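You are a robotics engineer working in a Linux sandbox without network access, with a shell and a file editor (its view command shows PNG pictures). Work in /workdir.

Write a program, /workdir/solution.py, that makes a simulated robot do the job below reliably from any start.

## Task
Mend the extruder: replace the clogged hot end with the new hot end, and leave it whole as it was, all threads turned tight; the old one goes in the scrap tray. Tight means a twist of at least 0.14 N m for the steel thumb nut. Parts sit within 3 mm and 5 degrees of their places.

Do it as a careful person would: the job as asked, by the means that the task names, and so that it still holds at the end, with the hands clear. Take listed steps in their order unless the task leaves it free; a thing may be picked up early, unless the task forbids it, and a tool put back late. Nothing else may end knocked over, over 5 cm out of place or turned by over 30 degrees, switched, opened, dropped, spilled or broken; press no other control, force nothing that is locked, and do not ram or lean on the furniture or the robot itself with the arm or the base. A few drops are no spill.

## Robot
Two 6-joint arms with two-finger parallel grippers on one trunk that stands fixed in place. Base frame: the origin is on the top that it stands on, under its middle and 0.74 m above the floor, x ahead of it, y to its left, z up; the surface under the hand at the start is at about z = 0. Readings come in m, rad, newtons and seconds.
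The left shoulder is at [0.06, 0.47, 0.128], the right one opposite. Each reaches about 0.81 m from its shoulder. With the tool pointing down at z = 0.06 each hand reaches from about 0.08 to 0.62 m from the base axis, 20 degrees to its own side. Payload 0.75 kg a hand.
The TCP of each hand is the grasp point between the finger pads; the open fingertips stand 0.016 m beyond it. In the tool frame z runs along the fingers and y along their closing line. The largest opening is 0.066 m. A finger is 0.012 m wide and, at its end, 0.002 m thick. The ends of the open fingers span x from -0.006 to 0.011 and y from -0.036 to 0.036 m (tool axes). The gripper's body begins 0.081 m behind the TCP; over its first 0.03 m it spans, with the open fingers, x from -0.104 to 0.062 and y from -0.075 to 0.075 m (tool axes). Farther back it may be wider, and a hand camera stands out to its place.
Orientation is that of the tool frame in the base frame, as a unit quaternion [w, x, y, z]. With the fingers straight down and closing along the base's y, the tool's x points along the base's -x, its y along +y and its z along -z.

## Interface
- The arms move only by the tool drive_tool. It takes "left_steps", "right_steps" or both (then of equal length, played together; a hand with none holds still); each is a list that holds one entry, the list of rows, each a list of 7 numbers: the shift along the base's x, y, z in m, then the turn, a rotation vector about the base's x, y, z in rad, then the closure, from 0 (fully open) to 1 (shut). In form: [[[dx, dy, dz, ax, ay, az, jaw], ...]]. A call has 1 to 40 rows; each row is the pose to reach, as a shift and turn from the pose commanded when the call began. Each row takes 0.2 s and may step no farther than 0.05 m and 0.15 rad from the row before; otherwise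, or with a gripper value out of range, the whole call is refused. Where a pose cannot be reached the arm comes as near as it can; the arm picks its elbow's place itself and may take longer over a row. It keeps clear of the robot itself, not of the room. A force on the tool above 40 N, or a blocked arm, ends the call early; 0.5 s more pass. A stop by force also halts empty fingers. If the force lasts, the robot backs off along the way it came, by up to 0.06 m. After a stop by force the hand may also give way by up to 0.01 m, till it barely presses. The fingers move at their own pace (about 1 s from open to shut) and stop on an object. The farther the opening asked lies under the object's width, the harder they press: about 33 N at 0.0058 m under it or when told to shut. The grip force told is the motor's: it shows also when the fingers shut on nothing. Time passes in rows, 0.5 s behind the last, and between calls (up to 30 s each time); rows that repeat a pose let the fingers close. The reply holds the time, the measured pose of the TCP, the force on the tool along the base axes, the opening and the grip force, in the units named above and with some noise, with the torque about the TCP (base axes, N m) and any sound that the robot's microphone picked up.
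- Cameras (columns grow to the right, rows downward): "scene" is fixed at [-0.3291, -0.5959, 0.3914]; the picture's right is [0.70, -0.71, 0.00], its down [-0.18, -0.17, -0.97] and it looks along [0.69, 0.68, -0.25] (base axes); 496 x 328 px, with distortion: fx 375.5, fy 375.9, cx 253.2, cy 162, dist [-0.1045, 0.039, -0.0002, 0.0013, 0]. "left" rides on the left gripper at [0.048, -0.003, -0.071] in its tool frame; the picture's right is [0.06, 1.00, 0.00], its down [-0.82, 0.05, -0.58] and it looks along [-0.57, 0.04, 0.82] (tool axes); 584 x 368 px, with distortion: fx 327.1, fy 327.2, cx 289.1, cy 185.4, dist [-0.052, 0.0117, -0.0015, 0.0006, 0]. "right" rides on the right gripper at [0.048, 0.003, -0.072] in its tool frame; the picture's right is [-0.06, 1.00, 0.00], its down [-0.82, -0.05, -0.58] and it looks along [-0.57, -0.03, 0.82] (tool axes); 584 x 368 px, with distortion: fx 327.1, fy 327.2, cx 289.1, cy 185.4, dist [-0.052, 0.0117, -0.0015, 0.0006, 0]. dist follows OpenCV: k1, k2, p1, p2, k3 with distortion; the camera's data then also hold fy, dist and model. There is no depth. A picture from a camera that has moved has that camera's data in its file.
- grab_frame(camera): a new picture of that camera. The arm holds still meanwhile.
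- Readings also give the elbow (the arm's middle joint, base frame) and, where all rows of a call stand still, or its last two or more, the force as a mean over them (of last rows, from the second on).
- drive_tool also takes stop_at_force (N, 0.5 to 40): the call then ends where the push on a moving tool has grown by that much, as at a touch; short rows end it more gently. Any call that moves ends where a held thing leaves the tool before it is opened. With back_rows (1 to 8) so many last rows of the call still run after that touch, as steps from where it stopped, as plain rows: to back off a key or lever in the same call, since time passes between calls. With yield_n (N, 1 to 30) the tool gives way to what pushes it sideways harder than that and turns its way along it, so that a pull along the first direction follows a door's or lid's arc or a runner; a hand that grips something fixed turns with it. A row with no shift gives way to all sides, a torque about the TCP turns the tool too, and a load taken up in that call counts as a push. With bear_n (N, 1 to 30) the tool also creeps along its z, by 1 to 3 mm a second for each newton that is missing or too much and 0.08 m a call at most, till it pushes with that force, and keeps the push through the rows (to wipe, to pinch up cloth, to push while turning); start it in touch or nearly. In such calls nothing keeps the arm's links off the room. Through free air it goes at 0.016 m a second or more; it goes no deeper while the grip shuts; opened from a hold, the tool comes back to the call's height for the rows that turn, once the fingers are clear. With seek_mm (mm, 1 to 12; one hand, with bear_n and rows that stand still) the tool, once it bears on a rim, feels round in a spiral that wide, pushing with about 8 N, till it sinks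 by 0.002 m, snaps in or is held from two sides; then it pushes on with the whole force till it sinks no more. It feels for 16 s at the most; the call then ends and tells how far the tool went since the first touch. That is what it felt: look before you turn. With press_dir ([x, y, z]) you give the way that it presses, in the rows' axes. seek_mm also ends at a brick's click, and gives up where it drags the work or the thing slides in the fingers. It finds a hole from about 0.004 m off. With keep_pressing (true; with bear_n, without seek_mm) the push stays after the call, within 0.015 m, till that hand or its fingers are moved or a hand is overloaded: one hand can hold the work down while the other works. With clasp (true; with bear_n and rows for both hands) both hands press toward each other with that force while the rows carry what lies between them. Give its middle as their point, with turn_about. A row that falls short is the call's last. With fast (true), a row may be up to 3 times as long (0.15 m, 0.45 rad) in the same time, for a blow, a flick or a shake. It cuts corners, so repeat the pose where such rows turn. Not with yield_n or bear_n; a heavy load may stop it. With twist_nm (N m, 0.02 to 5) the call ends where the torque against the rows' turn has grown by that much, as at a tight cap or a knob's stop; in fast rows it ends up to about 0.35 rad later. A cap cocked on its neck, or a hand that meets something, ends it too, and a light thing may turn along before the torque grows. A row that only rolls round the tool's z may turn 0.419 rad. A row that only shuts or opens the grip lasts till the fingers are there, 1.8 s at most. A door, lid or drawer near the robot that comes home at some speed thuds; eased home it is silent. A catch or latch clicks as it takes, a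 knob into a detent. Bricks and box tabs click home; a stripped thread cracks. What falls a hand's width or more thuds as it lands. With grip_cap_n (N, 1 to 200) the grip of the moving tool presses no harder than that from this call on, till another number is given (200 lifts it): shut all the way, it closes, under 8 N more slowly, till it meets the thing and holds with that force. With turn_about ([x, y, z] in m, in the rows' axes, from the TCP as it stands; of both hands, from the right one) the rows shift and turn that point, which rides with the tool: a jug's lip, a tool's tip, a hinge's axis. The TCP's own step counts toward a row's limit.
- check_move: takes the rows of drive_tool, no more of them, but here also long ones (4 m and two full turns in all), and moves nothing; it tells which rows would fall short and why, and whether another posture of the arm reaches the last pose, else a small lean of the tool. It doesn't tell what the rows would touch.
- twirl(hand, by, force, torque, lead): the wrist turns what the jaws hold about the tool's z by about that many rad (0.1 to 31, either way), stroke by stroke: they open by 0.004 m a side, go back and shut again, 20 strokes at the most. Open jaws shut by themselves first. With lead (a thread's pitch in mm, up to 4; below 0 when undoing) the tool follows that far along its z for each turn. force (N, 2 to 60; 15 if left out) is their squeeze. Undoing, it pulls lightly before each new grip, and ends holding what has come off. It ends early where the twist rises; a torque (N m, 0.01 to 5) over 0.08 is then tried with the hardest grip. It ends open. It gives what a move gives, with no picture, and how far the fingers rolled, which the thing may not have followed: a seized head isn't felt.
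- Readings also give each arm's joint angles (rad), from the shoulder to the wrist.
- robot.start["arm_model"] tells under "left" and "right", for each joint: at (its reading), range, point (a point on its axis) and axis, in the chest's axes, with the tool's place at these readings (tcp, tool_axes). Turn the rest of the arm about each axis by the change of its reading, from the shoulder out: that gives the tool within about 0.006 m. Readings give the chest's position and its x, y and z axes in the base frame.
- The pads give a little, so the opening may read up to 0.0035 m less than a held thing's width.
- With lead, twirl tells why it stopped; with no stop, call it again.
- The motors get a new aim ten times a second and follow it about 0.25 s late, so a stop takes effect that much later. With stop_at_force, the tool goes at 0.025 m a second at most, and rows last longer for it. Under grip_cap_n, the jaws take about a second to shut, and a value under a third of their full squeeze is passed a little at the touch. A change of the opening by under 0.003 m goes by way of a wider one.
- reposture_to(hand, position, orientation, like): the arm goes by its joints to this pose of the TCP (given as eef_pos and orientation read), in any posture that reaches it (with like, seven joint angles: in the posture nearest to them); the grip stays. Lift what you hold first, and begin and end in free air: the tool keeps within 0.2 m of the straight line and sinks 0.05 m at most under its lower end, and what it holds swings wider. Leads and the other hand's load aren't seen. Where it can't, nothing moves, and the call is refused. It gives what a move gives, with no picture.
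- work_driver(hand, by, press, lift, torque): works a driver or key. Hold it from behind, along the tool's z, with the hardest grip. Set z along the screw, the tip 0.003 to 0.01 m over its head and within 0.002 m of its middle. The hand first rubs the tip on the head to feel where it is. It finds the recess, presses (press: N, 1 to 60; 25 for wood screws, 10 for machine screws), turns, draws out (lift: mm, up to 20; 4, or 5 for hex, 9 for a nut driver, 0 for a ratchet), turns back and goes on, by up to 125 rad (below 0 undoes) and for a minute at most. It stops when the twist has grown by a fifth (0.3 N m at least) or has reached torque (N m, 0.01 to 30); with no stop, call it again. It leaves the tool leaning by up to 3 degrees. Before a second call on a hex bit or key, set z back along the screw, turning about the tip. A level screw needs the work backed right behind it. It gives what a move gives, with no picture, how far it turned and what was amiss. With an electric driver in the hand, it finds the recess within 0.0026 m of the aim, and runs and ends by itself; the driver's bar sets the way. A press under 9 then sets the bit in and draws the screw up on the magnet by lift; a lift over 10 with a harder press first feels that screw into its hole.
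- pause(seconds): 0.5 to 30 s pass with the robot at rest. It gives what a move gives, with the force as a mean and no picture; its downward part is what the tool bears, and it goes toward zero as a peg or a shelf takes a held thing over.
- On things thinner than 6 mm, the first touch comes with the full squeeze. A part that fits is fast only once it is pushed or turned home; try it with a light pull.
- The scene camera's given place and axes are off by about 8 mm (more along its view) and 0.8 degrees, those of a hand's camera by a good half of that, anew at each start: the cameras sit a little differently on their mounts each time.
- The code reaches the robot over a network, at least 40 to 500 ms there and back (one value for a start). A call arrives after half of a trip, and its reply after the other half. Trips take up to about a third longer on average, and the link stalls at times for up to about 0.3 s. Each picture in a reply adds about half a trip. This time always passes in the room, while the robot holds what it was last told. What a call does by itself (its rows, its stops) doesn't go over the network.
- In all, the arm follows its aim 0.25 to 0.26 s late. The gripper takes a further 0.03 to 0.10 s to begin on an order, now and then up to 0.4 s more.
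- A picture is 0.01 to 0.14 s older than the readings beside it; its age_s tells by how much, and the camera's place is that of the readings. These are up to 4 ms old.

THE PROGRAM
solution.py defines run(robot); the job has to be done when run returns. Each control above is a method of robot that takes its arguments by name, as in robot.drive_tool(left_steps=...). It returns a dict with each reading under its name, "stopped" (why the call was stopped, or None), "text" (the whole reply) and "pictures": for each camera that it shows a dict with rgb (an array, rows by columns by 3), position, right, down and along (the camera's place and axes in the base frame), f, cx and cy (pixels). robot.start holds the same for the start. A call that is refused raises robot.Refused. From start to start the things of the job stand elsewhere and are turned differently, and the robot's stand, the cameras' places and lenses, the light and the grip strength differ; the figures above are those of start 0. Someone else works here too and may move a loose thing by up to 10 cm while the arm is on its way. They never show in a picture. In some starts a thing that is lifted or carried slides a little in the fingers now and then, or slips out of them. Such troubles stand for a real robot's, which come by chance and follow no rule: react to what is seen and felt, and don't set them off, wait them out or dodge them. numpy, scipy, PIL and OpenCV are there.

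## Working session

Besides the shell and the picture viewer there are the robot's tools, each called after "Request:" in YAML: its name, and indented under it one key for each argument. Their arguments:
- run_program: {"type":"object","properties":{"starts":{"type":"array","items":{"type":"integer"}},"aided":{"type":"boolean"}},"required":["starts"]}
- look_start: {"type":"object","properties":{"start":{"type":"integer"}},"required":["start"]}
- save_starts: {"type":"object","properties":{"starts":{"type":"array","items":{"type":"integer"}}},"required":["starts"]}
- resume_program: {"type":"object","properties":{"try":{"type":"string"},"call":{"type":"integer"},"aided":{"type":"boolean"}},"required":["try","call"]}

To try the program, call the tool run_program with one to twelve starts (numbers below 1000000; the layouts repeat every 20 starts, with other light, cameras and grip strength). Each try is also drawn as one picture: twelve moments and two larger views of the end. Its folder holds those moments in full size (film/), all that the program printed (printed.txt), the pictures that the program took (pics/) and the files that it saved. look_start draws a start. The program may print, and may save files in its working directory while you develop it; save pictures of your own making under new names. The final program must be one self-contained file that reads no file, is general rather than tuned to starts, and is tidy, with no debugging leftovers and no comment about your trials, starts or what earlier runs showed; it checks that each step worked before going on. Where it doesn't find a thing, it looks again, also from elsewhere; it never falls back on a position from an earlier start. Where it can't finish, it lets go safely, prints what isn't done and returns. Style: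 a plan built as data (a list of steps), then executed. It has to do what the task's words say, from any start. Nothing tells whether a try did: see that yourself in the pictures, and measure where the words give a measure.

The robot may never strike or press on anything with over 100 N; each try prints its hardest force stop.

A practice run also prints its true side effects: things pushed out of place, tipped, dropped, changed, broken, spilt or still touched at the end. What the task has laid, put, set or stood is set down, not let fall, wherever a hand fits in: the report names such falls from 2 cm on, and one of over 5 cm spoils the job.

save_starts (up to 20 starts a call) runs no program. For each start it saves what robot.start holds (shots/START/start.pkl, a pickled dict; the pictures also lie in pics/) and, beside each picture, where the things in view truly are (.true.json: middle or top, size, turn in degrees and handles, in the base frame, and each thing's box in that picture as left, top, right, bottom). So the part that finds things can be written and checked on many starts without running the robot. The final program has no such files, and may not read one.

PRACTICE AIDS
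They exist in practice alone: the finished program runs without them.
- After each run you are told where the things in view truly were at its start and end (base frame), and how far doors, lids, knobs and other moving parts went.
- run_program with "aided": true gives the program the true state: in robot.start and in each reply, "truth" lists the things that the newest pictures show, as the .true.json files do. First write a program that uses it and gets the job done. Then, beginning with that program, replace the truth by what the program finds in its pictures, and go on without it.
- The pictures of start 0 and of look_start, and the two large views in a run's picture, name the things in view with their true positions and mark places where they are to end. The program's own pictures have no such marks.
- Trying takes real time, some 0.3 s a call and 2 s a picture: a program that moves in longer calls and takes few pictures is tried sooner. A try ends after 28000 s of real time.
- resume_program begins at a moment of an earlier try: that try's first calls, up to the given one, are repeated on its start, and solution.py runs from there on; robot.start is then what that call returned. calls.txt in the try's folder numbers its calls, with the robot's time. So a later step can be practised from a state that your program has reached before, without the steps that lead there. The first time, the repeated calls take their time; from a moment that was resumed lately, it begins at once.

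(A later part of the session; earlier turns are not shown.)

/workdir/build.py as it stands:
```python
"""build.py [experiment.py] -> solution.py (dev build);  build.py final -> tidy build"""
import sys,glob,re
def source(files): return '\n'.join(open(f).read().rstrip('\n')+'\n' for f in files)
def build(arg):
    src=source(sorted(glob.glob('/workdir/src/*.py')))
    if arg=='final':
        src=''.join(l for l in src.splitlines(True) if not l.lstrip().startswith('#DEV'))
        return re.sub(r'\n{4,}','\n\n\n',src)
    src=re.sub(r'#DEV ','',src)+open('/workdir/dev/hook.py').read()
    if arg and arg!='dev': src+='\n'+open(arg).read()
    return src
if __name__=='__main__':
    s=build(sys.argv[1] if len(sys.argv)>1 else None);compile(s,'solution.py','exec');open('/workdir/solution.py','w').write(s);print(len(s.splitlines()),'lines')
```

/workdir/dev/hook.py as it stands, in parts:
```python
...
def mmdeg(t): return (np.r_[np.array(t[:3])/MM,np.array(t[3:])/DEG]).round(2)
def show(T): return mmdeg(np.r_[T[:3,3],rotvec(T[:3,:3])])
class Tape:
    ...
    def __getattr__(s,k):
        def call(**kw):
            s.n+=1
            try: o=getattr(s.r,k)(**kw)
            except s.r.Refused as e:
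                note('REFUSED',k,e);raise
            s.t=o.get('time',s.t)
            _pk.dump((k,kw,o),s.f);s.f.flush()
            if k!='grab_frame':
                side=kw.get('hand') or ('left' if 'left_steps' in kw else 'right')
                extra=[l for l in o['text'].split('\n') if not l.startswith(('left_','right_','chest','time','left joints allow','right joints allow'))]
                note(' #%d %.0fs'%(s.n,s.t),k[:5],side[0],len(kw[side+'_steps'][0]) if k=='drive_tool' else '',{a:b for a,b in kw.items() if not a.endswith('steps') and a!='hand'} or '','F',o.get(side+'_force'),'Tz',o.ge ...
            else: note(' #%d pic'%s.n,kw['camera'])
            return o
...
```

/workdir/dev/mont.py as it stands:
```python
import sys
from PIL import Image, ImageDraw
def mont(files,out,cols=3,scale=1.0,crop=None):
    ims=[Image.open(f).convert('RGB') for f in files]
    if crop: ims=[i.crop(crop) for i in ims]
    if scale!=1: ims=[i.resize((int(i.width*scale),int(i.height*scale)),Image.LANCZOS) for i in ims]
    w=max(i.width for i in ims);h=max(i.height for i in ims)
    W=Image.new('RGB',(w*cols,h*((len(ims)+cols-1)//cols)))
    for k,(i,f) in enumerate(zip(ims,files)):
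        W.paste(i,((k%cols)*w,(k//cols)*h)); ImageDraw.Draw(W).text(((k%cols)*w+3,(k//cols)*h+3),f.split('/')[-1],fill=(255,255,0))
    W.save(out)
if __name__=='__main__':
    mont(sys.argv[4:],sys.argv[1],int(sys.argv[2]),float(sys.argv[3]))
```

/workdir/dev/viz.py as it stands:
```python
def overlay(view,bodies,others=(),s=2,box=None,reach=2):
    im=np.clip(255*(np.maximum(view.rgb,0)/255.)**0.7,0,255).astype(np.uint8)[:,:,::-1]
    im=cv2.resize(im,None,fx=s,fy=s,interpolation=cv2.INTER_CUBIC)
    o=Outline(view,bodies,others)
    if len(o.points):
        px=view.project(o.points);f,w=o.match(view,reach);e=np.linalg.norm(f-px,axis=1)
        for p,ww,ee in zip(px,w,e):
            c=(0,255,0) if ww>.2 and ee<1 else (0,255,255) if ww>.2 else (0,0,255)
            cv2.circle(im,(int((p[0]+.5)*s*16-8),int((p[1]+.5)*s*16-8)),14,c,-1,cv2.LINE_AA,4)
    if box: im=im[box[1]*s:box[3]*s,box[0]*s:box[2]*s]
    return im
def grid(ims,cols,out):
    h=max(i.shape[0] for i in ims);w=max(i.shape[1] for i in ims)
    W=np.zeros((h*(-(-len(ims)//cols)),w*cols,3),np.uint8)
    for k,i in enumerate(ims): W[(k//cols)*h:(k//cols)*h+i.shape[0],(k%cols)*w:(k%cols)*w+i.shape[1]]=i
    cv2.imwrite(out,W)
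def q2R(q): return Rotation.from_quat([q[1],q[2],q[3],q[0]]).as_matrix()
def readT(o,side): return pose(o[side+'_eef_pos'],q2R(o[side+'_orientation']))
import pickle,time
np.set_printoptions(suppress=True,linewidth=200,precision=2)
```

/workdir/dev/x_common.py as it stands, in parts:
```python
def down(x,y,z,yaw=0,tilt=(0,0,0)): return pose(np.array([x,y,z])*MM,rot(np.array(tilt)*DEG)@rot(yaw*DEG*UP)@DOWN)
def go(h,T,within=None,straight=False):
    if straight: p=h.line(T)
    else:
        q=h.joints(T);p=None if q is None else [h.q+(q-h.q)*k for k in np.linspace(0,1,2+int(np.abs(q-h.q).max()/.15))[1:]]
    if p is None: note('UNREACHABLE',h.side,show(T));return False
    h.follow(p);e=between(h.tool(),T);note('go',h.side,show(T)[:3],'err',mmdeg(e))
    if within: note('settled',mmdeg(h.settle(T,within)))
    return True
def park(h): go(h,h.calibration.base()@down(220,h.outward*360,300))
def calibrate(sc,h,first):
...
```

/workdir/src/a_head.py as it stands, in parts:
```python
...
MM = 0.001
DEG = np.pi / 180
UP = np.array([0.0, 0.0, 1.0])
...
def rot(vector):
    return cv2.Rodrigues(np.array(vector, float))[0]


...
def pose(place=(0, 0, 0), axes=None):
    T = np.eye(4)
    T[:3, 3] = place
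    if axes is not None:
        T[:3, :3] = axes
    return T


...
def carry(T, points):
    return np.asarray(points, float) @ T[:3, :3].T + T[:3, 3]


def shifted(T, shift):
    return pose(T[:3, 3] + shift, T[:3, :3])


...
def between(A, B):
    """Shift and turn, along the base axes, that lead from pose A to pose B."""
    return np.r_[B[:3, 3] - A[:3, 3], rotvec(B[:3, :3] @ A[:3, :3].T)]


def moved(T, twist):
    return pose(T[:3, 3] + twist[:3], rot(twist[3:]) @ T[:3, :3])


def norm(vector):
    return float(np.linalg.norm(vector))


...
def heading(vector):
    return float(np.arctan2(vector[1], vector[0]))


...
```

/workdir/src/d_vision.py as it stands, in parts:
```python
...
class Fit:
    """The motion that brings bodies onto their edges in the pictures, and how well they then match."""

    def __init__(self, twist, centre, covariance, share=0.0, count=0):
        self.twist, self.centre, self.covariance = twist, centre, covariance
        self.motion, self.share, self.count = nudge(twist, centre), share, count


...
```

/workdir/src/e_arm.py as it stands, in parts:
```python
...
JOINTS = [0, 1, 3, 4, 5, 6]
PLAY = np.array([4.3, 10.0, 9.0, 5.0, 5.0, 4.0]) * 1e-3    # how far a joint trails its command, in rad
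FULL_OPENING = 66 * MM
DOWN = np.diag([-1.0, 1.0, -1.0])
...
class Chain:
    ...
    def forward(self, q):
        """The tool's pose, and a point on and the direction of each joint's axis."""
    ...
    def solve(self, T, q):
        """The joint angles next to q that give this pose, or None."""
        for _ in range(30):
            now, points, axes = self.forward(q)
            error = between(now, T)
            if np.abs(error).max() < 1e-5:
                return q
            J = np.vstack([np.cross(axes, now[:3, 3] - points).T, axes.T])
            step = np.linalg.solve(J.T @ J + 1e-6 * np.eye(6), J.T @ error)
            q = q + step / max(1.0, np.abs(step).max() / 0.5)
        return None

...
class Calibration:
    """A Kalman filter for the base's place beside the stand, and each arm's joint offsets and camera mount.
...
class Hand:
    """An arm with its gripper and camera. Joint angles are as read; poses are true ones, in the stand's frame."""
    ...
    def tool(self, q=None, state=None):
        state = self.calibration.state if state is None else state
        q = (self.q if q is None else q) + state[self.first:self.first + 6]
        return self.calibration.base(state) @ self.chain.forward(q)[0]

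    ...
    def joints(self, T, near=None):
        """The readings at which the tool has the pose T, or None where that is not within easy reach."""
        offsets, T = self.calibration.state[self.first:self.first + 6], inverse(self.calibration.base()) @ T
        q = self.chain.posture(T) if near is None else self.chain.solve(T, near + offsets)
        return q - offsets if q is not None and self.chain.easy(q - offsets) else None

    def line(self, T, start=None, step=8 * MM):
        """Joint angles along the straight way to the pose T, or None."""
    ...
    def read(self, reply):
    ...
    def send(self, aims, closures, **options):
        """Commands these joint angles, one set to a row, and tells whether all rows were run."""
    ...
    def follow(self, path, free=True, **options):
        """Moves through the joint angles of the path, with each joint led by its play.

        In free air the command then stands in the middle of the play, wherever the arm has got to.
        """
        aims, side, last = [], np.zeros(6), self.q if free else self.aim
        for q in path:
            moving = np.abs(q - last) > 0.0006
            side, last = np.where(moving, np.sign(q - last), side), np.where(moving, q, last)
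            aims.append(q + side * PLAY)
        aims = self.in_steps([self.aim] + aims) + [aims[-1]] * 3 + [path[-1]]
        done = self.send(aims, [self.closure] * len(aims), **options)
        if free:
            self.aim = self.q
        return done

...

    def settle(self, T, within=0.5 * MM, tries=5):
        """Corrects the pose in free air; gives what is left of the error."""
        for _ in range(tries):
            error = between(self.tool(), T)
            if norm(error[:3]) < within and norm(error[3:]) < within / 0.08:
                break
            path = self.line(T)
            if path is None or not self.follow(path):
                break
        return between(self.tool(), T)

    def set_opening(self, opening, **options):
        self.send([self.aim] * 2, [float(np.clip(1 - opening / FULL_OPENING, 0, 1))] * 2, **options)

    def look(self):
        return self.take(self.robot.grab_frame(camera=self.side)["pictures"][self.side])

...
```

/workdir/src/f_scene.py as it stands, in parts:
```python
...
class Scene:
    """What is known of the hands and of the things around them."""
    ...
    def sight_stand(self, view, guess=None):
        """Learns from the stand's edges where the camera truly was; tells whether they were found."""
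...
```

```bash
cd /workdir && ls runs/007_start0 runs/007_start0/pics | head -60 | tr '\n' ' '; P=runs/007_start0/pics; python dev/mont.py pics/m.png 3 0.9 $P/025_right.png $P/038_right.png $P/040_right.png $P/042_right.png $P/044_right.png $P/046_right.png $P/050_right.png $P/052_right.png $P/054_right.png; python - <<'E'
import pickle
f=open('/workdir/runs/007_start0/tape.pkl','rb');pickle.load(f)
while True:
    try:k,kw,o=pickle.load(f)
    except EOFError:break
    if k=='twirl':print(kw,'\n',[l for l in o['text'].split('\n') if not l.startswith(('left','chest'))])
E
```

```text
runs/007_start0: calls.txt film film.png log.txt pics printed.txt solution.py tape.pkl  runs/007_start0/pics: 000_left.json 000_left.png 000_right.json 000_right.png 000_scene.json 000_scene.png 004_right.json 004_right.png 006_right.json 006_right.png 009_right.json 009_right.png 012_right.json 012_right.png 015_right.json 015_right.png 017_right.json 017_right.png 020_right.json 020_right.png 022_right.json 022_right.png 033_right.json 033_right.png 050_right.json 050_right.png 052_right.json 052_right.png 055_right.json 055_right.png 058_right.json 058_right.png 061_right.json 061_right.png 063_right.json 063_right.png 065_right.json 065_right.png 067_right.json 067_right.png 070_right.json 070_right.png {'hand': 'right', 'by': -31, 'lead': -0.8, 'force': 20} 
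 ['time: 154.3', 'right_eef_pos: [0.3015, -0.1465, 0.1245]', 'right_orientation: [0.019, 0.906, 0.423, -0.007]', 'right_force: [-0.5, -1.3, -0.6]', 'right_mean force: [-0.4, -0.83, -0.99]', 'right_ft_torque: [0.14, -0.05, -0.01]', 'right_gripper_width: 0.0655', 'right_gripper_force: 0.1', 'right_joint angles: [0.944, 0.213, 0.0, 1.644, -0.03, 1.314, -3.063]', 'right_elbow: [0.131, -0.3711, 0.4091]', 'fingers rolled: -6.109', 'strokes: 4']
{'hand': 'right', 'by': -31, 'lead': -0.8, 'force': 20} 
 ['time: 217.8', 'right_eef_pos: [0.31, -0.1517, 0.1227]', 'right_orientation: [0.028, 0.905, 0.425, 0.0]', 'right_force: [3.6, -5.0, 5.2]', 'right_mean force: [2.59, -3.49, 5.32]', 'right_ft_torque: [0.38, 0.18, 0.2]', 'right_gripper_width: 0.0653', 'right_gripper_force: 0.0', 'right_joint angles: [0.93, 0.216, 0.0, 1.644, -0.052, 1.307, -3.077]', 'right_elbow: [0.133, -0.3719, 0.408]', 'fingers rolled: -1.693', 'strokes: 3']
{'hand': 'right', 'by': -31, 'lead': -0.8, 'force': 20} 
 ['time: 265.4', 'right_eef_pos: [0.3012, -0.1437, 0.1524]', 'right_orientation: [0.026, 0.965, 0.261, 0.002]', 'right_force: [-2.5, -3.5, -0.7]', 'right_ft_torque: [0.2, -0.05, -0.02]', 'right_gripper_width: 0.0658', 'right_gripper_force: 0.7', 'right_joint angles: [0.955, 0.197, 0.0, 1.571, -0.044, 1.401, -2.709]', 'right_elbow: [0.128, -0.374, 0.4112]', 'stopped: the force on the tool changed by as much as was asked; the commanded pose is now the measured one', 'fingers rolled: -0.576', 'strokes: 1']
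{'hand': 'right', 'by': -31, 'lead': -0.8, 'force': 20} 
 ['time: 270.5', 'right_eef_pos: [0.3004, -0.1442, 0.1531]', 'right_orientation: [0.028, 0.964, 0.263, -0.001]', 'right_force: [-2.6, -3.1, -0.9]', 'right_mean force: [-2.45, -3.45, -1.02]', 'right_ft_torque: [0.09, 0.04, -0.02]', 'right_gripper_width: 0.0', 'right_gripper_force: 0.0', 'right_joint angles: [0.955, 0.199, 0.0, 1.564, -0.042, 1.415, -2.712]', 'right_elbow: [0.128, -0.374, 0.41]', 'fingers rolled: 0.0', 'strokes: 0', 'stopped: the jaws are shut, and hold nothing']Traceback (most recent call last):
  File "/workdir/dev/mont.py", line 13, in <module>
    mont(sys.argv[4:],sys.argv[1],int(sys.argv[2]),float(sys.argv[3]))
    ~~~~^^^^^^^^^^^^^^^^^^^^^^^^^^^^^^^^^^^^^^^^^^^^^^^^^^^^^^^^^^^^^^
  File "/workdir/dev/mont.py", line 4, in mont
    ims=[Image.open(f).convert('RGB') for f in files]
         ~~~~~~~~~~^^^
    fp = builtins.open(filename, "rb")
FileNotFoundError: [Errno 2] No such file or directory: 'runs/007_start0/pics/025_right.png'
```

View /workdir/pics/m.png

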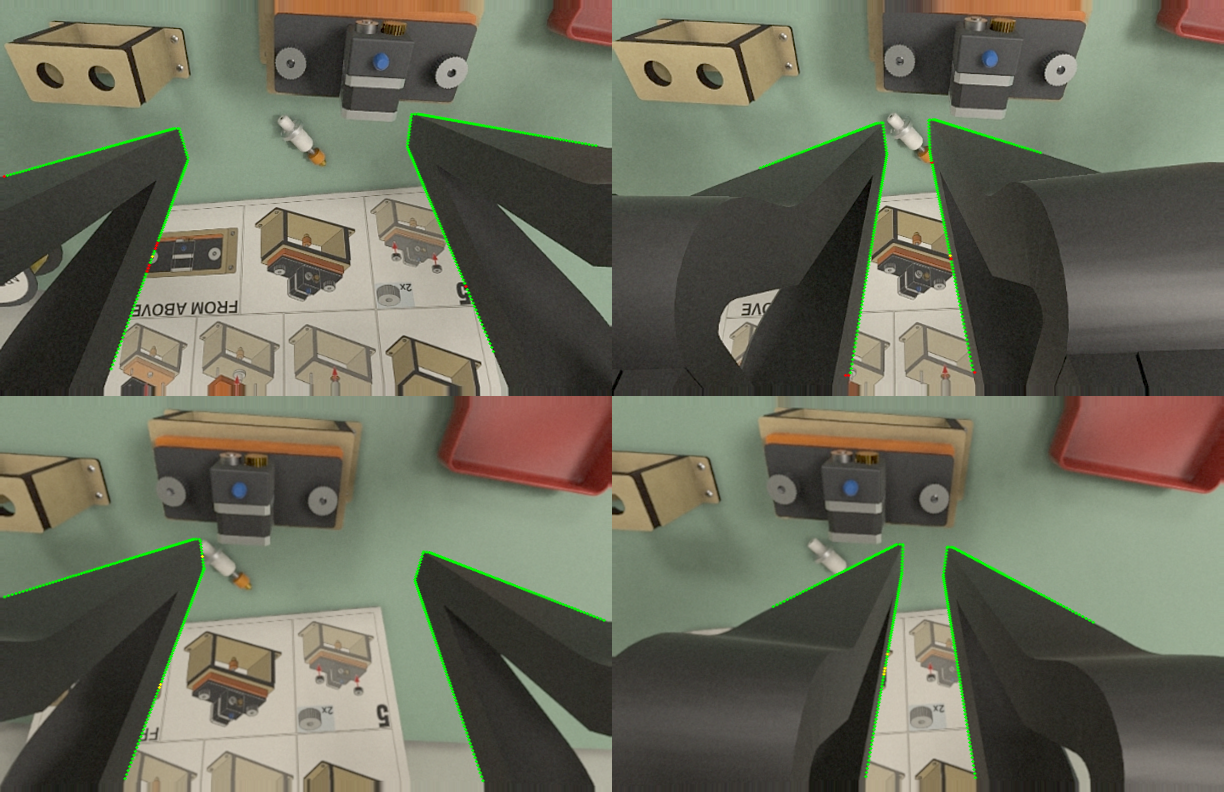

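```bash
cd /workdir && cat > dev/tp.py <<'E'
"""tp.py RUN cols scale n1 n2 ... : montage of tape pictures -> pics/m.png ; optional CROP=x0,y0,x1,y1"""
import sys,pickle,os,numpy as np,cv2
def tape(run):
    f=open(f'/workdir/runs/{run}/tape.pkl','rb');out=[('start',{},pickle.load(f))]
    while True:
        try: out.append(pickle.load(f))
        except Exception: return out
if __name__=='__main__':
    T=tape(sys.argv[1]);cols=int(sys.argv[2]);s=float(sys.argv[3]);ims=[]
    ns=[int(a) for a in sys.argv[4:]] or [i for i,t in enumerate(T) if t[0]=='grab_frame']
    for n in ns:
        im=np.array(list(T[n][2]['pictures'].values())[0]['rgb'])[:,:,::-1]
        if 'CROP' in os.environ: x0,y0,x1,y1=map(int,os.environ['CROP'].split(','));im=im[y0:y1,x0:x1]
        im=cv2.resize((255*(im/255.)**.8).astype(np.uint8),None,fx=s,fy=s,interpolation=cv2.INTER_CUBIC if s>1 else cv2.INTER_AREA);cv2.putText(im,str(n),(3,14),0,.5,(0,255,255),1);ims.append(im)
    h=max(i.shape[0] for i in ims);w=max(i.shape[1] for i in ims);W=np.zeros((h*(-(-len(ims)//cols)),w*cols,3),np.uint8)
    for k,i in enumerate(ims): W[(k//cols)*h:(k//cols)*h+i.shape[0],(k%cols)*w:(k%cols)*w+i.shape[1]]=i
    cv2.imwrite('/workdir/pics/m.png',W)
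E
python dev/tp.py 007_start0 3 0.8 25 38 40 42 44 46 50 52 54; sed -n 48,62p runs/007_start0/calls.txt | cut -c1-200
```

```text
48 270.8 s grab_frame
49 273.4 s drive_tool
50 273.7 s grab_frame
51 276.6 s drive_tool
52 276.9 s grab_frame
53 279.8 s drive_tool
54 280.1 s grab_frame
```

View /workdir/pics/m.png

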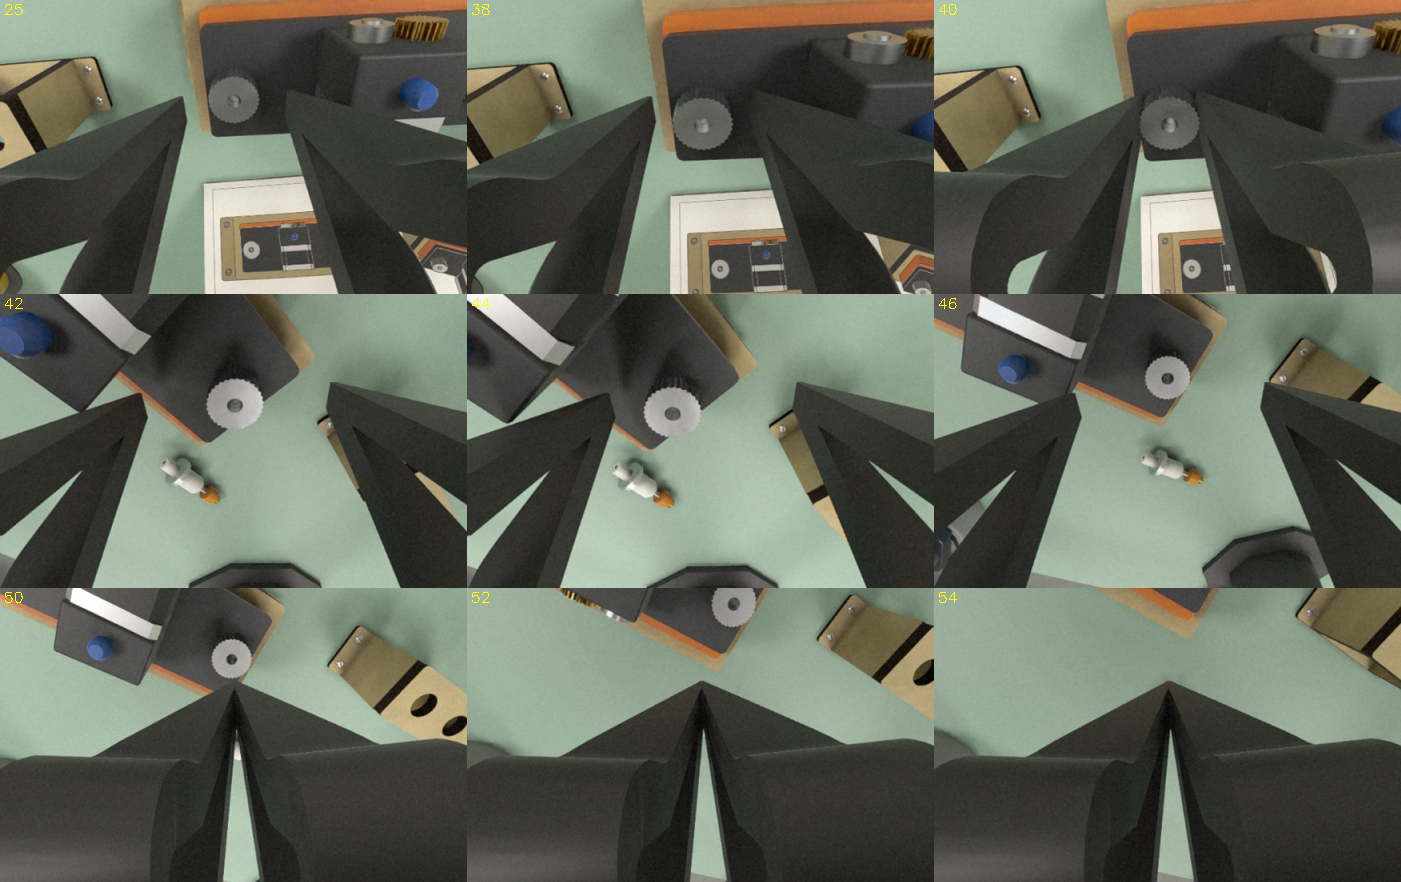

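```bash
cd /workdir
cat > dev/env.py <<'E'
import sys;sys.path.insert(0,'/workdir');sys.path.insert(0,'/workdir/dev')
from build import build
exec(compile(build('dev'),'sol','exec'))
from tp import tape
exec(open('/workdir/dev/viz.py').read())
def note(*a): print(*a)
class Fake:
    class Refused(Exception): pass
    def __init__(s,start): s.start=start
E
cat > dev/a1.py <<'E'
exec(open('dev/env.py').read())
T=tape(sys.argv[1]);side=sys.argv[2];h=Hand(Fake(T[0][2]),side,Calibration());C=h.chain.tool.copy();qc=h.chain.start
np.set_printoptions(precision=1,formatter={'float':lambda x:'%6.1f'%x})
for n,(k,kw,o) in enumerate(T[:int(sys.argv[4])]):
    if k!='drive_tool' or side+'_steps' not in kw: continue
    rows=kw[side+'_steps'][0];q0=h.q;h.read(o);qs=[]
    for r in rows: qc=h.chain.solve(moved(C,np.array(r[:6])),qc);qs.append(qc)
    C=moved(C,np.array(rows[-1][:6]))
    if n>=int(sys.argv[3]): print(n,'moved',(h.q-q0)*1e3,'push-q',(qs[-2]-h.q)*1e3,'end-q',(qs[-1]-h.q)*1e3)
E
OMP_NUM_THREADS=1 python dev/a1.py 007_start0 right 2 34
```

```text
2 moved [ 558.3  381.9 -455.8  -10.8   72.8  563.4] push-q [  -0.9   -6.5    3.2   10.6   -0.6    1.2] end-q [  -5.2  -16.5   12.2   10.6   -5.5   -2.8]
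4 moved [-390.3 -148.4  443.3   23.6 -292.8 -355.9] push-q [  -3.7  -13.9   -1.4    7.5    3.0   -7.9] end-q [   0.7   -4.0  -10.2    2.4    7.9   -3.8]
6 moved [ -79.6  -17.9   21.0    8.3    9.6 -1133.0] push-q [   5.8  -18.5    2.9  -18.5   -3.2    3.8] end-q [  10.2   -8.5   -6.1  -13.5    1.7    7.9]
8 moved [ -33.2   38.2  -62.5   -3.8   21.5 -1077.2] push-q [   3.0   -9.9    9.0  -17.6  -27.3   -0.0] end-q [   7.4  -19.8   17.8  -12.7  -27.2    4.1]
10 moved [ 413.1  -77.5  251.5 -464.7 -230.2 2590.8] push-q [  -4.4  -17.0   -0.4    3.0   -1.6   -3.8] end-q [  -8.7   -6.9   -9.5    7.9    3.5   -7.8]
12 moved [-514.8 -212.4  187.8  721.2 -171.9 -1010.3] push-q [   0.1   -8.6   -1.9   -3.7   -1.3    2.8] end-q [   4.5    1.4  -10.8   -8.7    3.6    6.9]
14 moved [ 203.5  298.3 -375.3 -291.6  331.9 1311.5] push-q [  -3.5    2.9   -8.3    9.5    2.4   -4.3] end-q [  -7.8   -7.1    0.8   14.4   -2.7   -8.2]
16 moved [ -33.5  -34.8  120.2   35.8  -90.8 -730.8] push-q [  -4.6   -9.9   -6.0    5.8    5.1   -4.6] end-q [  -0.2    0.1  -15.0    0.7   10.0   -0.5]
18 moved [   1.9    0.2   -0.7   -2.8    1.0    2.3] push-q [  -2.1   -0.2  -14.3    3.5    9.0   -2.8] end-q [  -2.1   -0.2  -14.3    3.5    9.0   -2.8]
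19 moved [ -51.5   27.0   70.0  -14.8 -101.1  -49.6] push-q [  -6.0   11.8   -3.2   -2.4   -3.3   -8.0] end-q [  -1.7    2.1  -12.5    2.5    1.7   -3.9]
20 moved [  -4.3    0.1    5.7    4.3  -15.0   -5.4] push-q [  -3.3   15.2   -8.3    4.8    3.8   -5.6] end-q [   1.0    5.4  -17.5   -0.2    8.7   -1.7]
21 moved [   5.9    7.9  -12.7   -6.0   13.0    5.3] push-q [   2.1   11.0  -18.9   -2.0    7.9   -0.9] end-q [  -2.2    1.0   -9.8    2.9    2.8   -4.8]
22 moved [  -3.8   -0.1    5.7    2.8   -6.0   -4.5] push-q [  -5.8  -13.3    1.3    8.4   -2.1   -7.3] end-q [  -1.5   -3.3   -7.7    3.3    2.9   -3.3]
23 moved [   1.7   -3.2    3.1    0.0    0.1    1.7] push-q [   1.8  -14.4    0.1    3.6    2.9    0.5] end-q [  -2.5   -4.4   -8.9    3.7    2.9   -3.5]
24 moved [  -2.9   -2.2   -2.8    0.7    0.6   -1.0] push-q [  -4.9  -13.0  -16.4    3.3    2.3   -2.7] end-q [  -0.6   -3.3   -7.2    3.3    2.3   -2.7]
26 moved [   5.6    1.0   -0.7   -2.3    2.9    8.2] push-q [   0.2    7.9   -6.2   -0.6   -0.2   -5.2] end-q [  -4.1   -1.9   -6.3    4.4   -0.2   -9.2]
27 moved [  -6.6   -0.8    4.2    2.7   -3.8  -13.3] push-q [  -5.2   10.1   -0.5    7.8   -3.8   -6.4] end-q [  -0.9    0.2   -9.6    2.8    1.1   -2.4]
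28 moved [   2.1   -0.6   -1.3   -0.4   -0.9    2.2] push-q [   4.4   12.9  -20.6   -3.4    8.4    6.2] end-q [   0.1    2.9  -11.6    1.6    3.4    2.2]
29 moved [   0.1    0.2   -0.6    0.0    0.4    0.2] push-q [   5.3   15.5  -22.1   -4.6   10.3   10.6] end-q [   1.0    5.5  -13.0    0.4    5.2    6.6]
30 moved [   3.3    5.3   -3.5   -4.2    7.5   12.3] push-q [   2.9   12.8  -20.0   -1.6    4.7    2.7] end-q [  -1.4    2.8  -10.9    3.4   -0.4   -1.2]
31 moved [  -5.5   -0.4    6.3    7.2  -15.7   -7.3] push-q [  -2.6   -9.5   -6.1    4.4    4.5   -5.8] end-q [   1.7    0.5  -15.2   -0.6    9.6   -1.8]
32 moved [   3.5   10.6   36.0   -6.5  -41.3   -4.9] push-q [   5.6   14.0   -4.1   -3.1   -2.9   -1.8] end-q [   1.3    4.3  -13.4    1.8    2.1    2.4]
33 moved [   0.4    1.2   -0.0    1.7   -0.1    5.9] push-q [   0.6   17.4   -3.3    7.5  -10.1    4.8] end-q [   0.6    7.6  -12.4    2.5   -5.2    0.8]
```

```bash
cd /workdir && cat > dev/x2.py <<'E'
def run(robot):
    robot=Tape(robot);sc=Scene(robot);R,L=sc.hands
    park(L);h=R
    go(h,down(250,-120,150))
    q0=h.aim.copy();B=np.array([4.3,13,10,5,5,4])*1e-3
    def at(x,rows=1): h.send([q0+B*x]*rows,[0]*rows)
    for x in list(np.arange(0,3.01,.125))+list(np.arange(3,-1.01,-.125))+list(np.arange(-1,3.01,.5))+list(np.arange(3,-1.01,-.5)): at(x)
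    for x in (0,2,2,2,1,-1,-1,-1,0,3,3,2,-2,-2,-1): at(x,2)
    for k in range(3):
        for x0,x1 in((-1,4),(4,-1)):
            xs=list(np.linspace(x0,x1,10));h.send([q0+B*x for x in xs],[0]*10);at(x1);at(x1,10)
E
cat dev/x_common.py dev/x2.py > dev/x.py && python build.py dev/x.py
```

```text
818 lines
```

Request:
run_program:
  starts: [0,2]

```text
start 0: the program ran to its end; ended at 144 s after 111 calls; force stops 0; side effects: none; picture: runs/008_start0/film.png
truly, at the start (base frame, m): new hot end middle [0.186, -0.222, 0.011], turned 174.0 degrees; clamp plate middle [0.298, -0.09, 0.086], turned -90.0 degrees; motor unit middle [0.3, -0.09, 0.117], turned -90.0 degrees; steel thumb nut middle [0.302, -0.038, 0.104], turned -90.0 degrees; steel thumb nut middle [0.302, -0.142, 0.104], turned -90.0 degrees; clogged hot end middle [0.29, -0.09, 0.06], turned -90.0 degrees; scrap tray middle [0.255, 0.145, 0.018], turned -72.0 degrees; extruder leaflet middle [0.529, 0.034, 0.133], turned -88.0 degrees
truly, at the end (base frame, m): new hot end middle [0.186, -0.222, 0.011], turned 174.0 degrees; clamp plate middle [0.298, -0.09, 0.086], turned -90.0 degrees; motor unit middle [0.3, -0.09, 0.117], turned -90.0 degrees; steel thumb nut middle [0.302, -0.038, 0.104], turned -90.0 degrees; steel thumb nut middle [0.302, -0.142, 0.104], turned -90.0 degrees; clogged hot end middle [0.29, -0.09, 0.06], turned -90.0 degrees; scrap tray middle [0.255, 0.145, 0.018], turned -72.0 degrees; extruder leaflet middle [0.529, 0.034, 0.133], turned -88.0 degrees

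start 2: the program ran to its end; ended at 115 s after 111 calls; force stops 0; side effects: none; picture: runs/008_start2/film.png
truly, at the start (base frame, m): new hot end middle [0.145, -0.151, 0.011], turned -96.0 degrees; clamp plate middle [0.148, -0.04, 0.086], turned -90.0 degrees; motor unit middle [0.15, -0.04, 0.117], turned -90.0 degrees; steel thumb nut middle [0.152, 0.012, 0.104], turned -90.0 degrees; steel thumb nut middle [0.152, -0.092, 0.104], turned -90.0 degrees; scrap top [0.157, 0.249, 0.004], turned -90.0 degrees; extruder leaflet middle [0.433, -0.097, 0.133], turned -86.0 degrees; scrap tray middle [0.157, 0.249, 0.018], turned -90.0 degrees
truly, at the end (base frame, m): new hot end middle [0.145, -0.151, 0.011], turned -96.0 degrees; clamp plate middle [0.148, -0.04, 0.086], turned -90.0 degrees; motor unit middle [0.15, -0.04, 0.117], turned -90.0 degrees; steel thumb nut middle [0.152, 0.012, 0.104], turned -90.0 degrees; steel thumb nut middle [0.152, -0.092, 0.104], turned -90.0 degrees; scrap top [0.157, 0.249, 0.004], turned -90.0 degrees; extruder leaflet middle [0.433, -0.097, 0.133], turned -86.0 degrees; scrap tray middle [0.157, 0.249, 0.018], turned -90.0 degrees
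```

```bash
cd /workdir && cat > dev/plot.py <<'E'
import numpy as np,cv2
def plot(series,W=1300,H=220,yl=None,title=''):
    im=np.full((H,W,3),255,np.uint8);ys=np.hstack([s[1] for s in series]);xs=np.hstack([s[0] for s in series])
    lo,hi=yl or (ys.min(),ys.max());x0,x1=xs.min(),xs.max()
    P=lambda x,y:(int(40+(x-x0)/(x1-x0+1e-9)*(W-50)),int(H-10-(y-lo)/(hi-lo+1e-9)*(H-20)))
    st=10**np.floor(np.log10((hi-lo)/2+1e-9));st*=1 if (hi-lo)/st<8 else 2 if (hi-lo)/st<14 else 5
    for y in np.arange(np.ceil(lo/st)*st,hi,st): cv2.line(im,P(x0,y),P(x1,y),(220,220,220));cv2.putText(im,'%g'%round(y,4),(0,P(0,y)[1]+4),0,.4,(0,0,0))
    for (x,y),c in zip(series,[(255,0,0),(0,0,255),(0,150,0),(0,150,200),(150,0,150),(0,0,0)]):
        pts=[P(a,b) for a,b in zip(x,y)]
        for a,b in zip(pts,pts[1:]): cv2.line(im,a,b,c,1,cv2.LINE_AA)
        for a in pts: cv2.circle(im,a,2,c,-1)
    cv2.putText(im,title,(50,14),0,.5,(0,0,0));return im
E
cat > dev/a2.py <<'E'
exec(open('dev/env.py').read());from plot import plot
D=[]
for run in sys.argv[1:]:
    T=tape(run);side='right';h=Hand(Fake(T[0][2]),side,Calibration());C=h.chain.tool.copy();qc=h.chain.start;A=[]
    for n,(k,kw,o) in enumerate(T):
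        if k!='drive_tool' or side+'_steps' not in kw: continue
        rows=kw[side+'_steps'][0];h.read(o)
        for r in rows: qc=h.chain.solve(moved(C,np.array(r[:6])),qc)
        C=moved(C,np.array(rows[-1][:6]));A.append(np.r_[qc,h.q,np.array(o['right_joint angles'])[JOINTS]])
    D.append(np.array(A)*1e3)
ims=[]
for j in range(6):
    x=np.arange(len(D[0]));ims.append(plot([(x,A[:,j]-A[:,6+j]) for A in D]+[(x,(D[0][:,j]-D[0][0,j])*.4)],H=170,title='j%d cmd-q'%(j+1)))
cv2.imwrite('pics/m.png',np.vstack(ims));print([(A[:,6:12]-A[:,12:]).std(0) for A in D],[(A[:,6:12]-A[:,12:]).mean(0) for A in D])
E
OMP_NUM_THREADS=1 python dev/a2.py 008_start0 008_start2
```

```text
[array([0.71, 0.78, 1.11, 0.95, 1.15, 1.01]), array([0.66, 0.79, 0.98, 0.97, 1.09, 1.2 ])] [array([-0.18,  0.15, -0.78, -0.02,  0.38, -0.13]), array([-0.11,  0.57, -0.84, -0.46,  0.32, -0.45])]
```

View /workdir/pics/m.png

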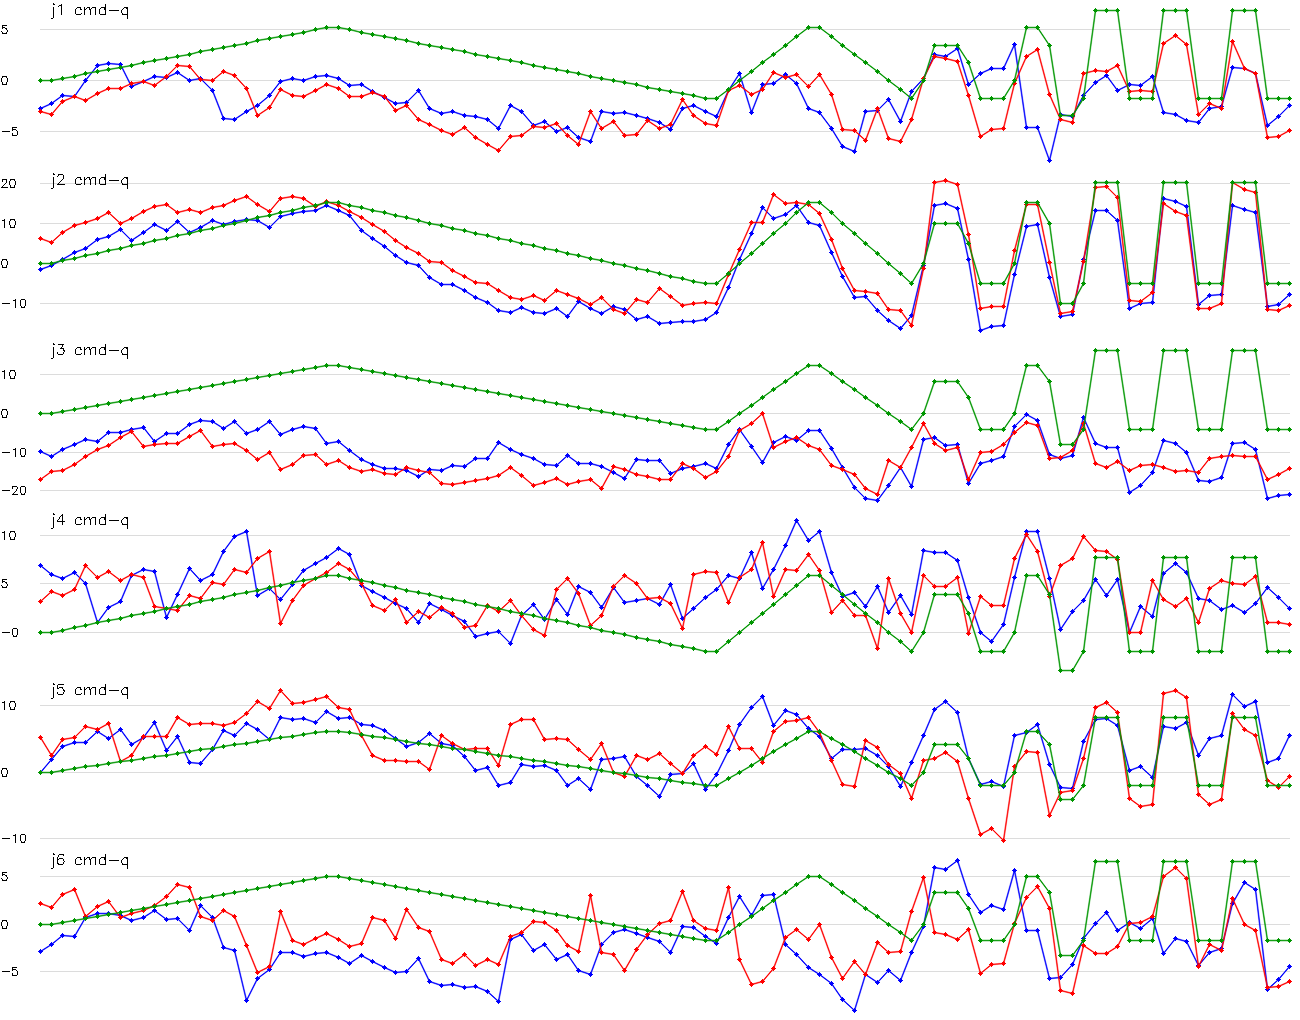

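```bash
cd /workdir && cat > dev/a3.py <<'E'
exec(open('dev/env.py').read());from plot import plot
D=[]
for run in sys.argv[1:]:
    T=tape(run);side='right';h=Hand(Fake(T[0][2]),side,Calibration());C=h.chain.tool.copy();A=[]
    for n,(k,kw,o) in enumerate(T):
        if k!='drive_tool' or side+'_steps' not in kw: continue
        rows=kw[side+'_steps'][0];h.read(o);C=moved(C,np.array(rows[-1][:6]));M=h.chain.forward(h.q)[0]
        if not A: C0=C;Rr=rot(UP*heading(C[:3,3]-[.06,-.47,0]))
        f=lambda e:np.r_[e[:3]@Rr,e[3:]@Rr]
        A.append(np.r_[f(between(M,C)),f(between(C0,C)),np.array(o['right_force'])@Rr/1e3])
    D.append(np.array(A)*1e3)
ims=[]
for j in range(6):
    x=np.arange(len(D[0]));ims.append(plot([(x,A[:,j]) for A in D]+[(x,D[0][:,6+j]*.1)]+([(x,D[0][:,12+j]/1.5)] if j<3 else []),H=170,title='rad tan z rrad rtan rz'.split()[j]+' cmd-q'))
cv2.imwrite('pics/m.png',np.vstack(ims))
E
OMP_NUM_THREADS=1 python dev/a3.py 008_start0 008_start2
```

```text
(no output)
```

View /workdir/pics/m.png

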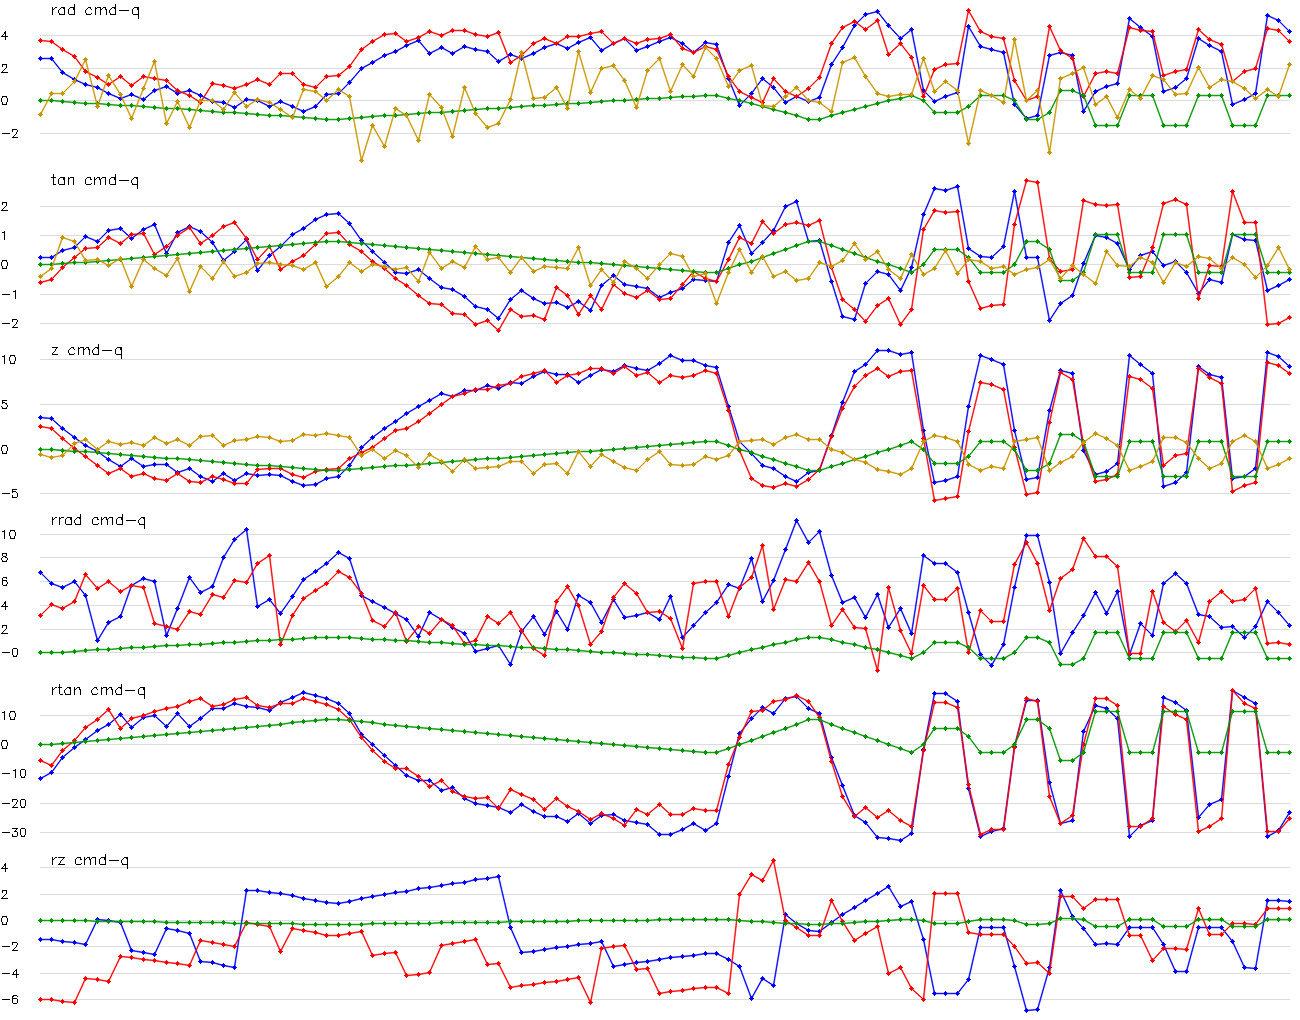

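```bash
cd /workdir && python - <<'E'
s=open('src/e_arm.py').read()
s=s.replace("PLAY = np.array([4.3, 10.0, 9.0, 5.0, 5.0, 4.0]) * 1e-3 ","PLAY = np.array([3.0, 12.5, 6.5, 2.5, 3.5, 2.5]) * 1e-3 ")
s=s.replace('''            now, points, axes = self.forward(q)
            error = between(now, T)
            if np.abs(error).max() < 1e-5:
                return q
            J = np.vstack([np.cross(axes, now[:3, 3] - points).T, axes.T])
''','''            now, points, axes = self.forward(q)
            error = between(now, T)
            if np.abs(error).max() < 1e-5:
                return q
            J = np.vstack([np.cross(axes, now[:3, 3] - points).T, axes.T])
''')
a=s.index('    def settle(');b=s.index('    def set_opening')
s=s[:a]+'''    def rates(self, point):
        """How a point that rides on the tool shifts and turns with each joint."""
        _, points, axes = self.chain.forward(self.q + self.calibration.state[self.first:self.first + 6])
        base = self.calibration.base()
        axes = axes @ base[:3, :3].T
        return np.vstack([np.cross(axes, carry(self.tool(), point) - carry(base, points)).T, axes.T])

    def settle(self, T, point=(0, 0, 0), within=0.4 * MM, tries=10):
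        """Corrects the pose in free air, and gives the error that is left at this point of the tool.

        The last millimetres are left to the shoulder and the wrist, while friction holds the other joints still.
        """
        point, scale = np.asarray(point, float), np.array([1, 1, 0.4, 0, 0, 0.05])
        for attempt in range(tries + 1):
            error = between(self.tool() @ pose(point), T @ pose(point))
            #DEV note('   settle', mmdeg(error))
            upright = norm(error[3:5]) < (0.7 + 0.15 * attempt) * DEG
            if upright and norm(error * scale) < within or attempt == tries:
                return error
            if norm(error[:3]) > 3 * MM or not upright:
                path = self.line(T)
            else:
                rates, step = self.rates(point)[:, FINE] * scale[:, None], np.zeros(6)
                step[FINE] = np.linalg.solve(rates.T @ rates + 1e-4 * np.eye(4), rates.T @ (error * scale))
                step[FINE] *= np.linalg.norm(rates, axis=0) * np.abs(step[FINE]) > 0.45 * within
                path = [self.q + 0.8 * step]
            if path is None or not self.follow(path):
                return error

'''+s[b:]
s=s.replace("FULL_OPENING =","FINE = [1, 3, 4, 5]\nFULL_OPENING =")
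s=s.replace("[aims[-1]] * 3 + [path[-1]]","[aims[-1]] * 2 + [path[-1]]")
open('src/e_arm.py','w').write(s)
s=open('dev/x_common.py').read()
s=s.replace("h.settle(T,within)","h.settle(T,within=within)")
s+='''
def where(h): return show(h.tool()@pose(axes=DOWN))
def roll(h,by,rise=0.,**kw):
    n=int(abs(by)/.4)+1;a0=h.aim.copy();up=np.linalg.solve(h.rates(np.zeros(3)),[0,0,rise,0,0,0]);up[5]=0
    d=np.zeros(6);d[5]=by*np.sign(h.rates(np.zeros(3))[5,5])
    ok=h.send([a0+(d+up)*k/n for k in range(1,n+1)],[h.closure]*n,**kw);note('rolled',where(h),'q6 lag',round((h.aim-h.q)[5],3));return ok
def pull(h,dz):
    d=np.zeros(6);d[1]=dz/h.rates(np.zeros(3))[2,1];z=h.tool()[2,3];a=h.aim
    h.send([a+d+np.sign(d)*PLAY]*2,[h.closure]*2);r=(h.tool()[2,3]-z)/MM;note('pull',round(r,2),where(h));return r,a
'''
open('dev/x_common.py','w').write(s)
E
cat > dev/x1.py <<'E'
def run(robot):
    robot=Tape(robot);sc=Scene(robot);R,L=sc.hands
    park(L);calibrate(sc,R,True)
    h=R;h.set_opening(.026)
    go(h,down(2,-52,135));v=h.look();sc.sight_stand(v)
    def at(z,q6):
        T=down(2,-52,z);q=h.joints(T);s=np.sign(h.rates(np.zeros(3))[5,5]);return down(2,-52,z,(q6-q[5])*s/DEG)
    s=np.sign(h.rates(np.zeros(3))[5,5]);note('sign',s)
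    go(h,at(135,-2.7*s),.4*MM);v=h.look();sc.sight_stand(v)
    z=118
    for k in range(18):
        go(h,at(z,-2.7*s),.5*MM,True)
        h.set_opening(0);note('gripped',where(h))
        roll(h,5.4,.0007);z+=.69
        r,a=pull(h,.005)
        if r>3.5: break
        h.send([a],[1.]);h.set_opening(.025);note('opened',where(h))
        if k%4==0:h.look()
        roll(h,-5.4);h.aim=h.q
    h.aim=h.q
    go(h,shifted(h.tool(),[0,0,.02]),None,True);h.look()
    go(h,down(-30,-52,145));h.look()
    go(h,down(-20,-70,135));h.look()
    pickle.dump((sc.calibration,),open('cal.pkl','wb')) if 0 else None
E
cat dev/x_common.py dev/x1.py > dev/x.py && python build.py dev/x.py
```

```text
859 lines
```

Request:
run_program:
  starts: [0]

```text
start 0: the program ran to its end; ended at 248 s after 123 calls; force stops 0; side effects: ex nut1 is still touched; picture: runs/009_start0/film.png
truly, at the start (base frame, m): new hot end middle [0.186, -0.222, 0.011], turned 174.0 degrees; clamp plate middle [0.298, -0.09, 0.086], turned -90.0 degrees; motor unit middle [0.3, -0.09, 0.117], turned -90.0 degrees; steel thumb nut middle [0.302, -0.038, 0.104], turned -90.0 degrees; steel thumb nut middle [0.302, -0.142, 0.104], turned -90.0 degrees; clogged hot end middle [0.29, -0.09, 0.06], turned -90.0 degrees; scrap tray middle [0.255, 0.145, 0.018], turned -72.0 degrees; extruder leaflet middle [0.529, 0.034, 0.133], turned -88.0 degrees
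truly, at the end (base frame, m): new hot end middle [0.186, -0.222, 0.011], turned 174.0 degrees; clamp plate middle [0.298, -0.09, 0.086], turned -90.0 degrees; motor unit middle [0.3, -0.09, 0.117], turned -90.0 degrees; steel thumb nut middle [0.302, -0.038, 0.104], turned -90.0 degrees; steel thumb nut middle [0.282, -0.161, 0.122], turned -35.0 degrees; clogged hot end middle [0.29, -0.09, 0.06], turned -90.0 degrees; extruder leaflet middle [0.529, 0.034, 0.133], turned -88.0 degrees; scrap tray middle [0.255, 0.145, 0.018], turned -72.0 degrees
```

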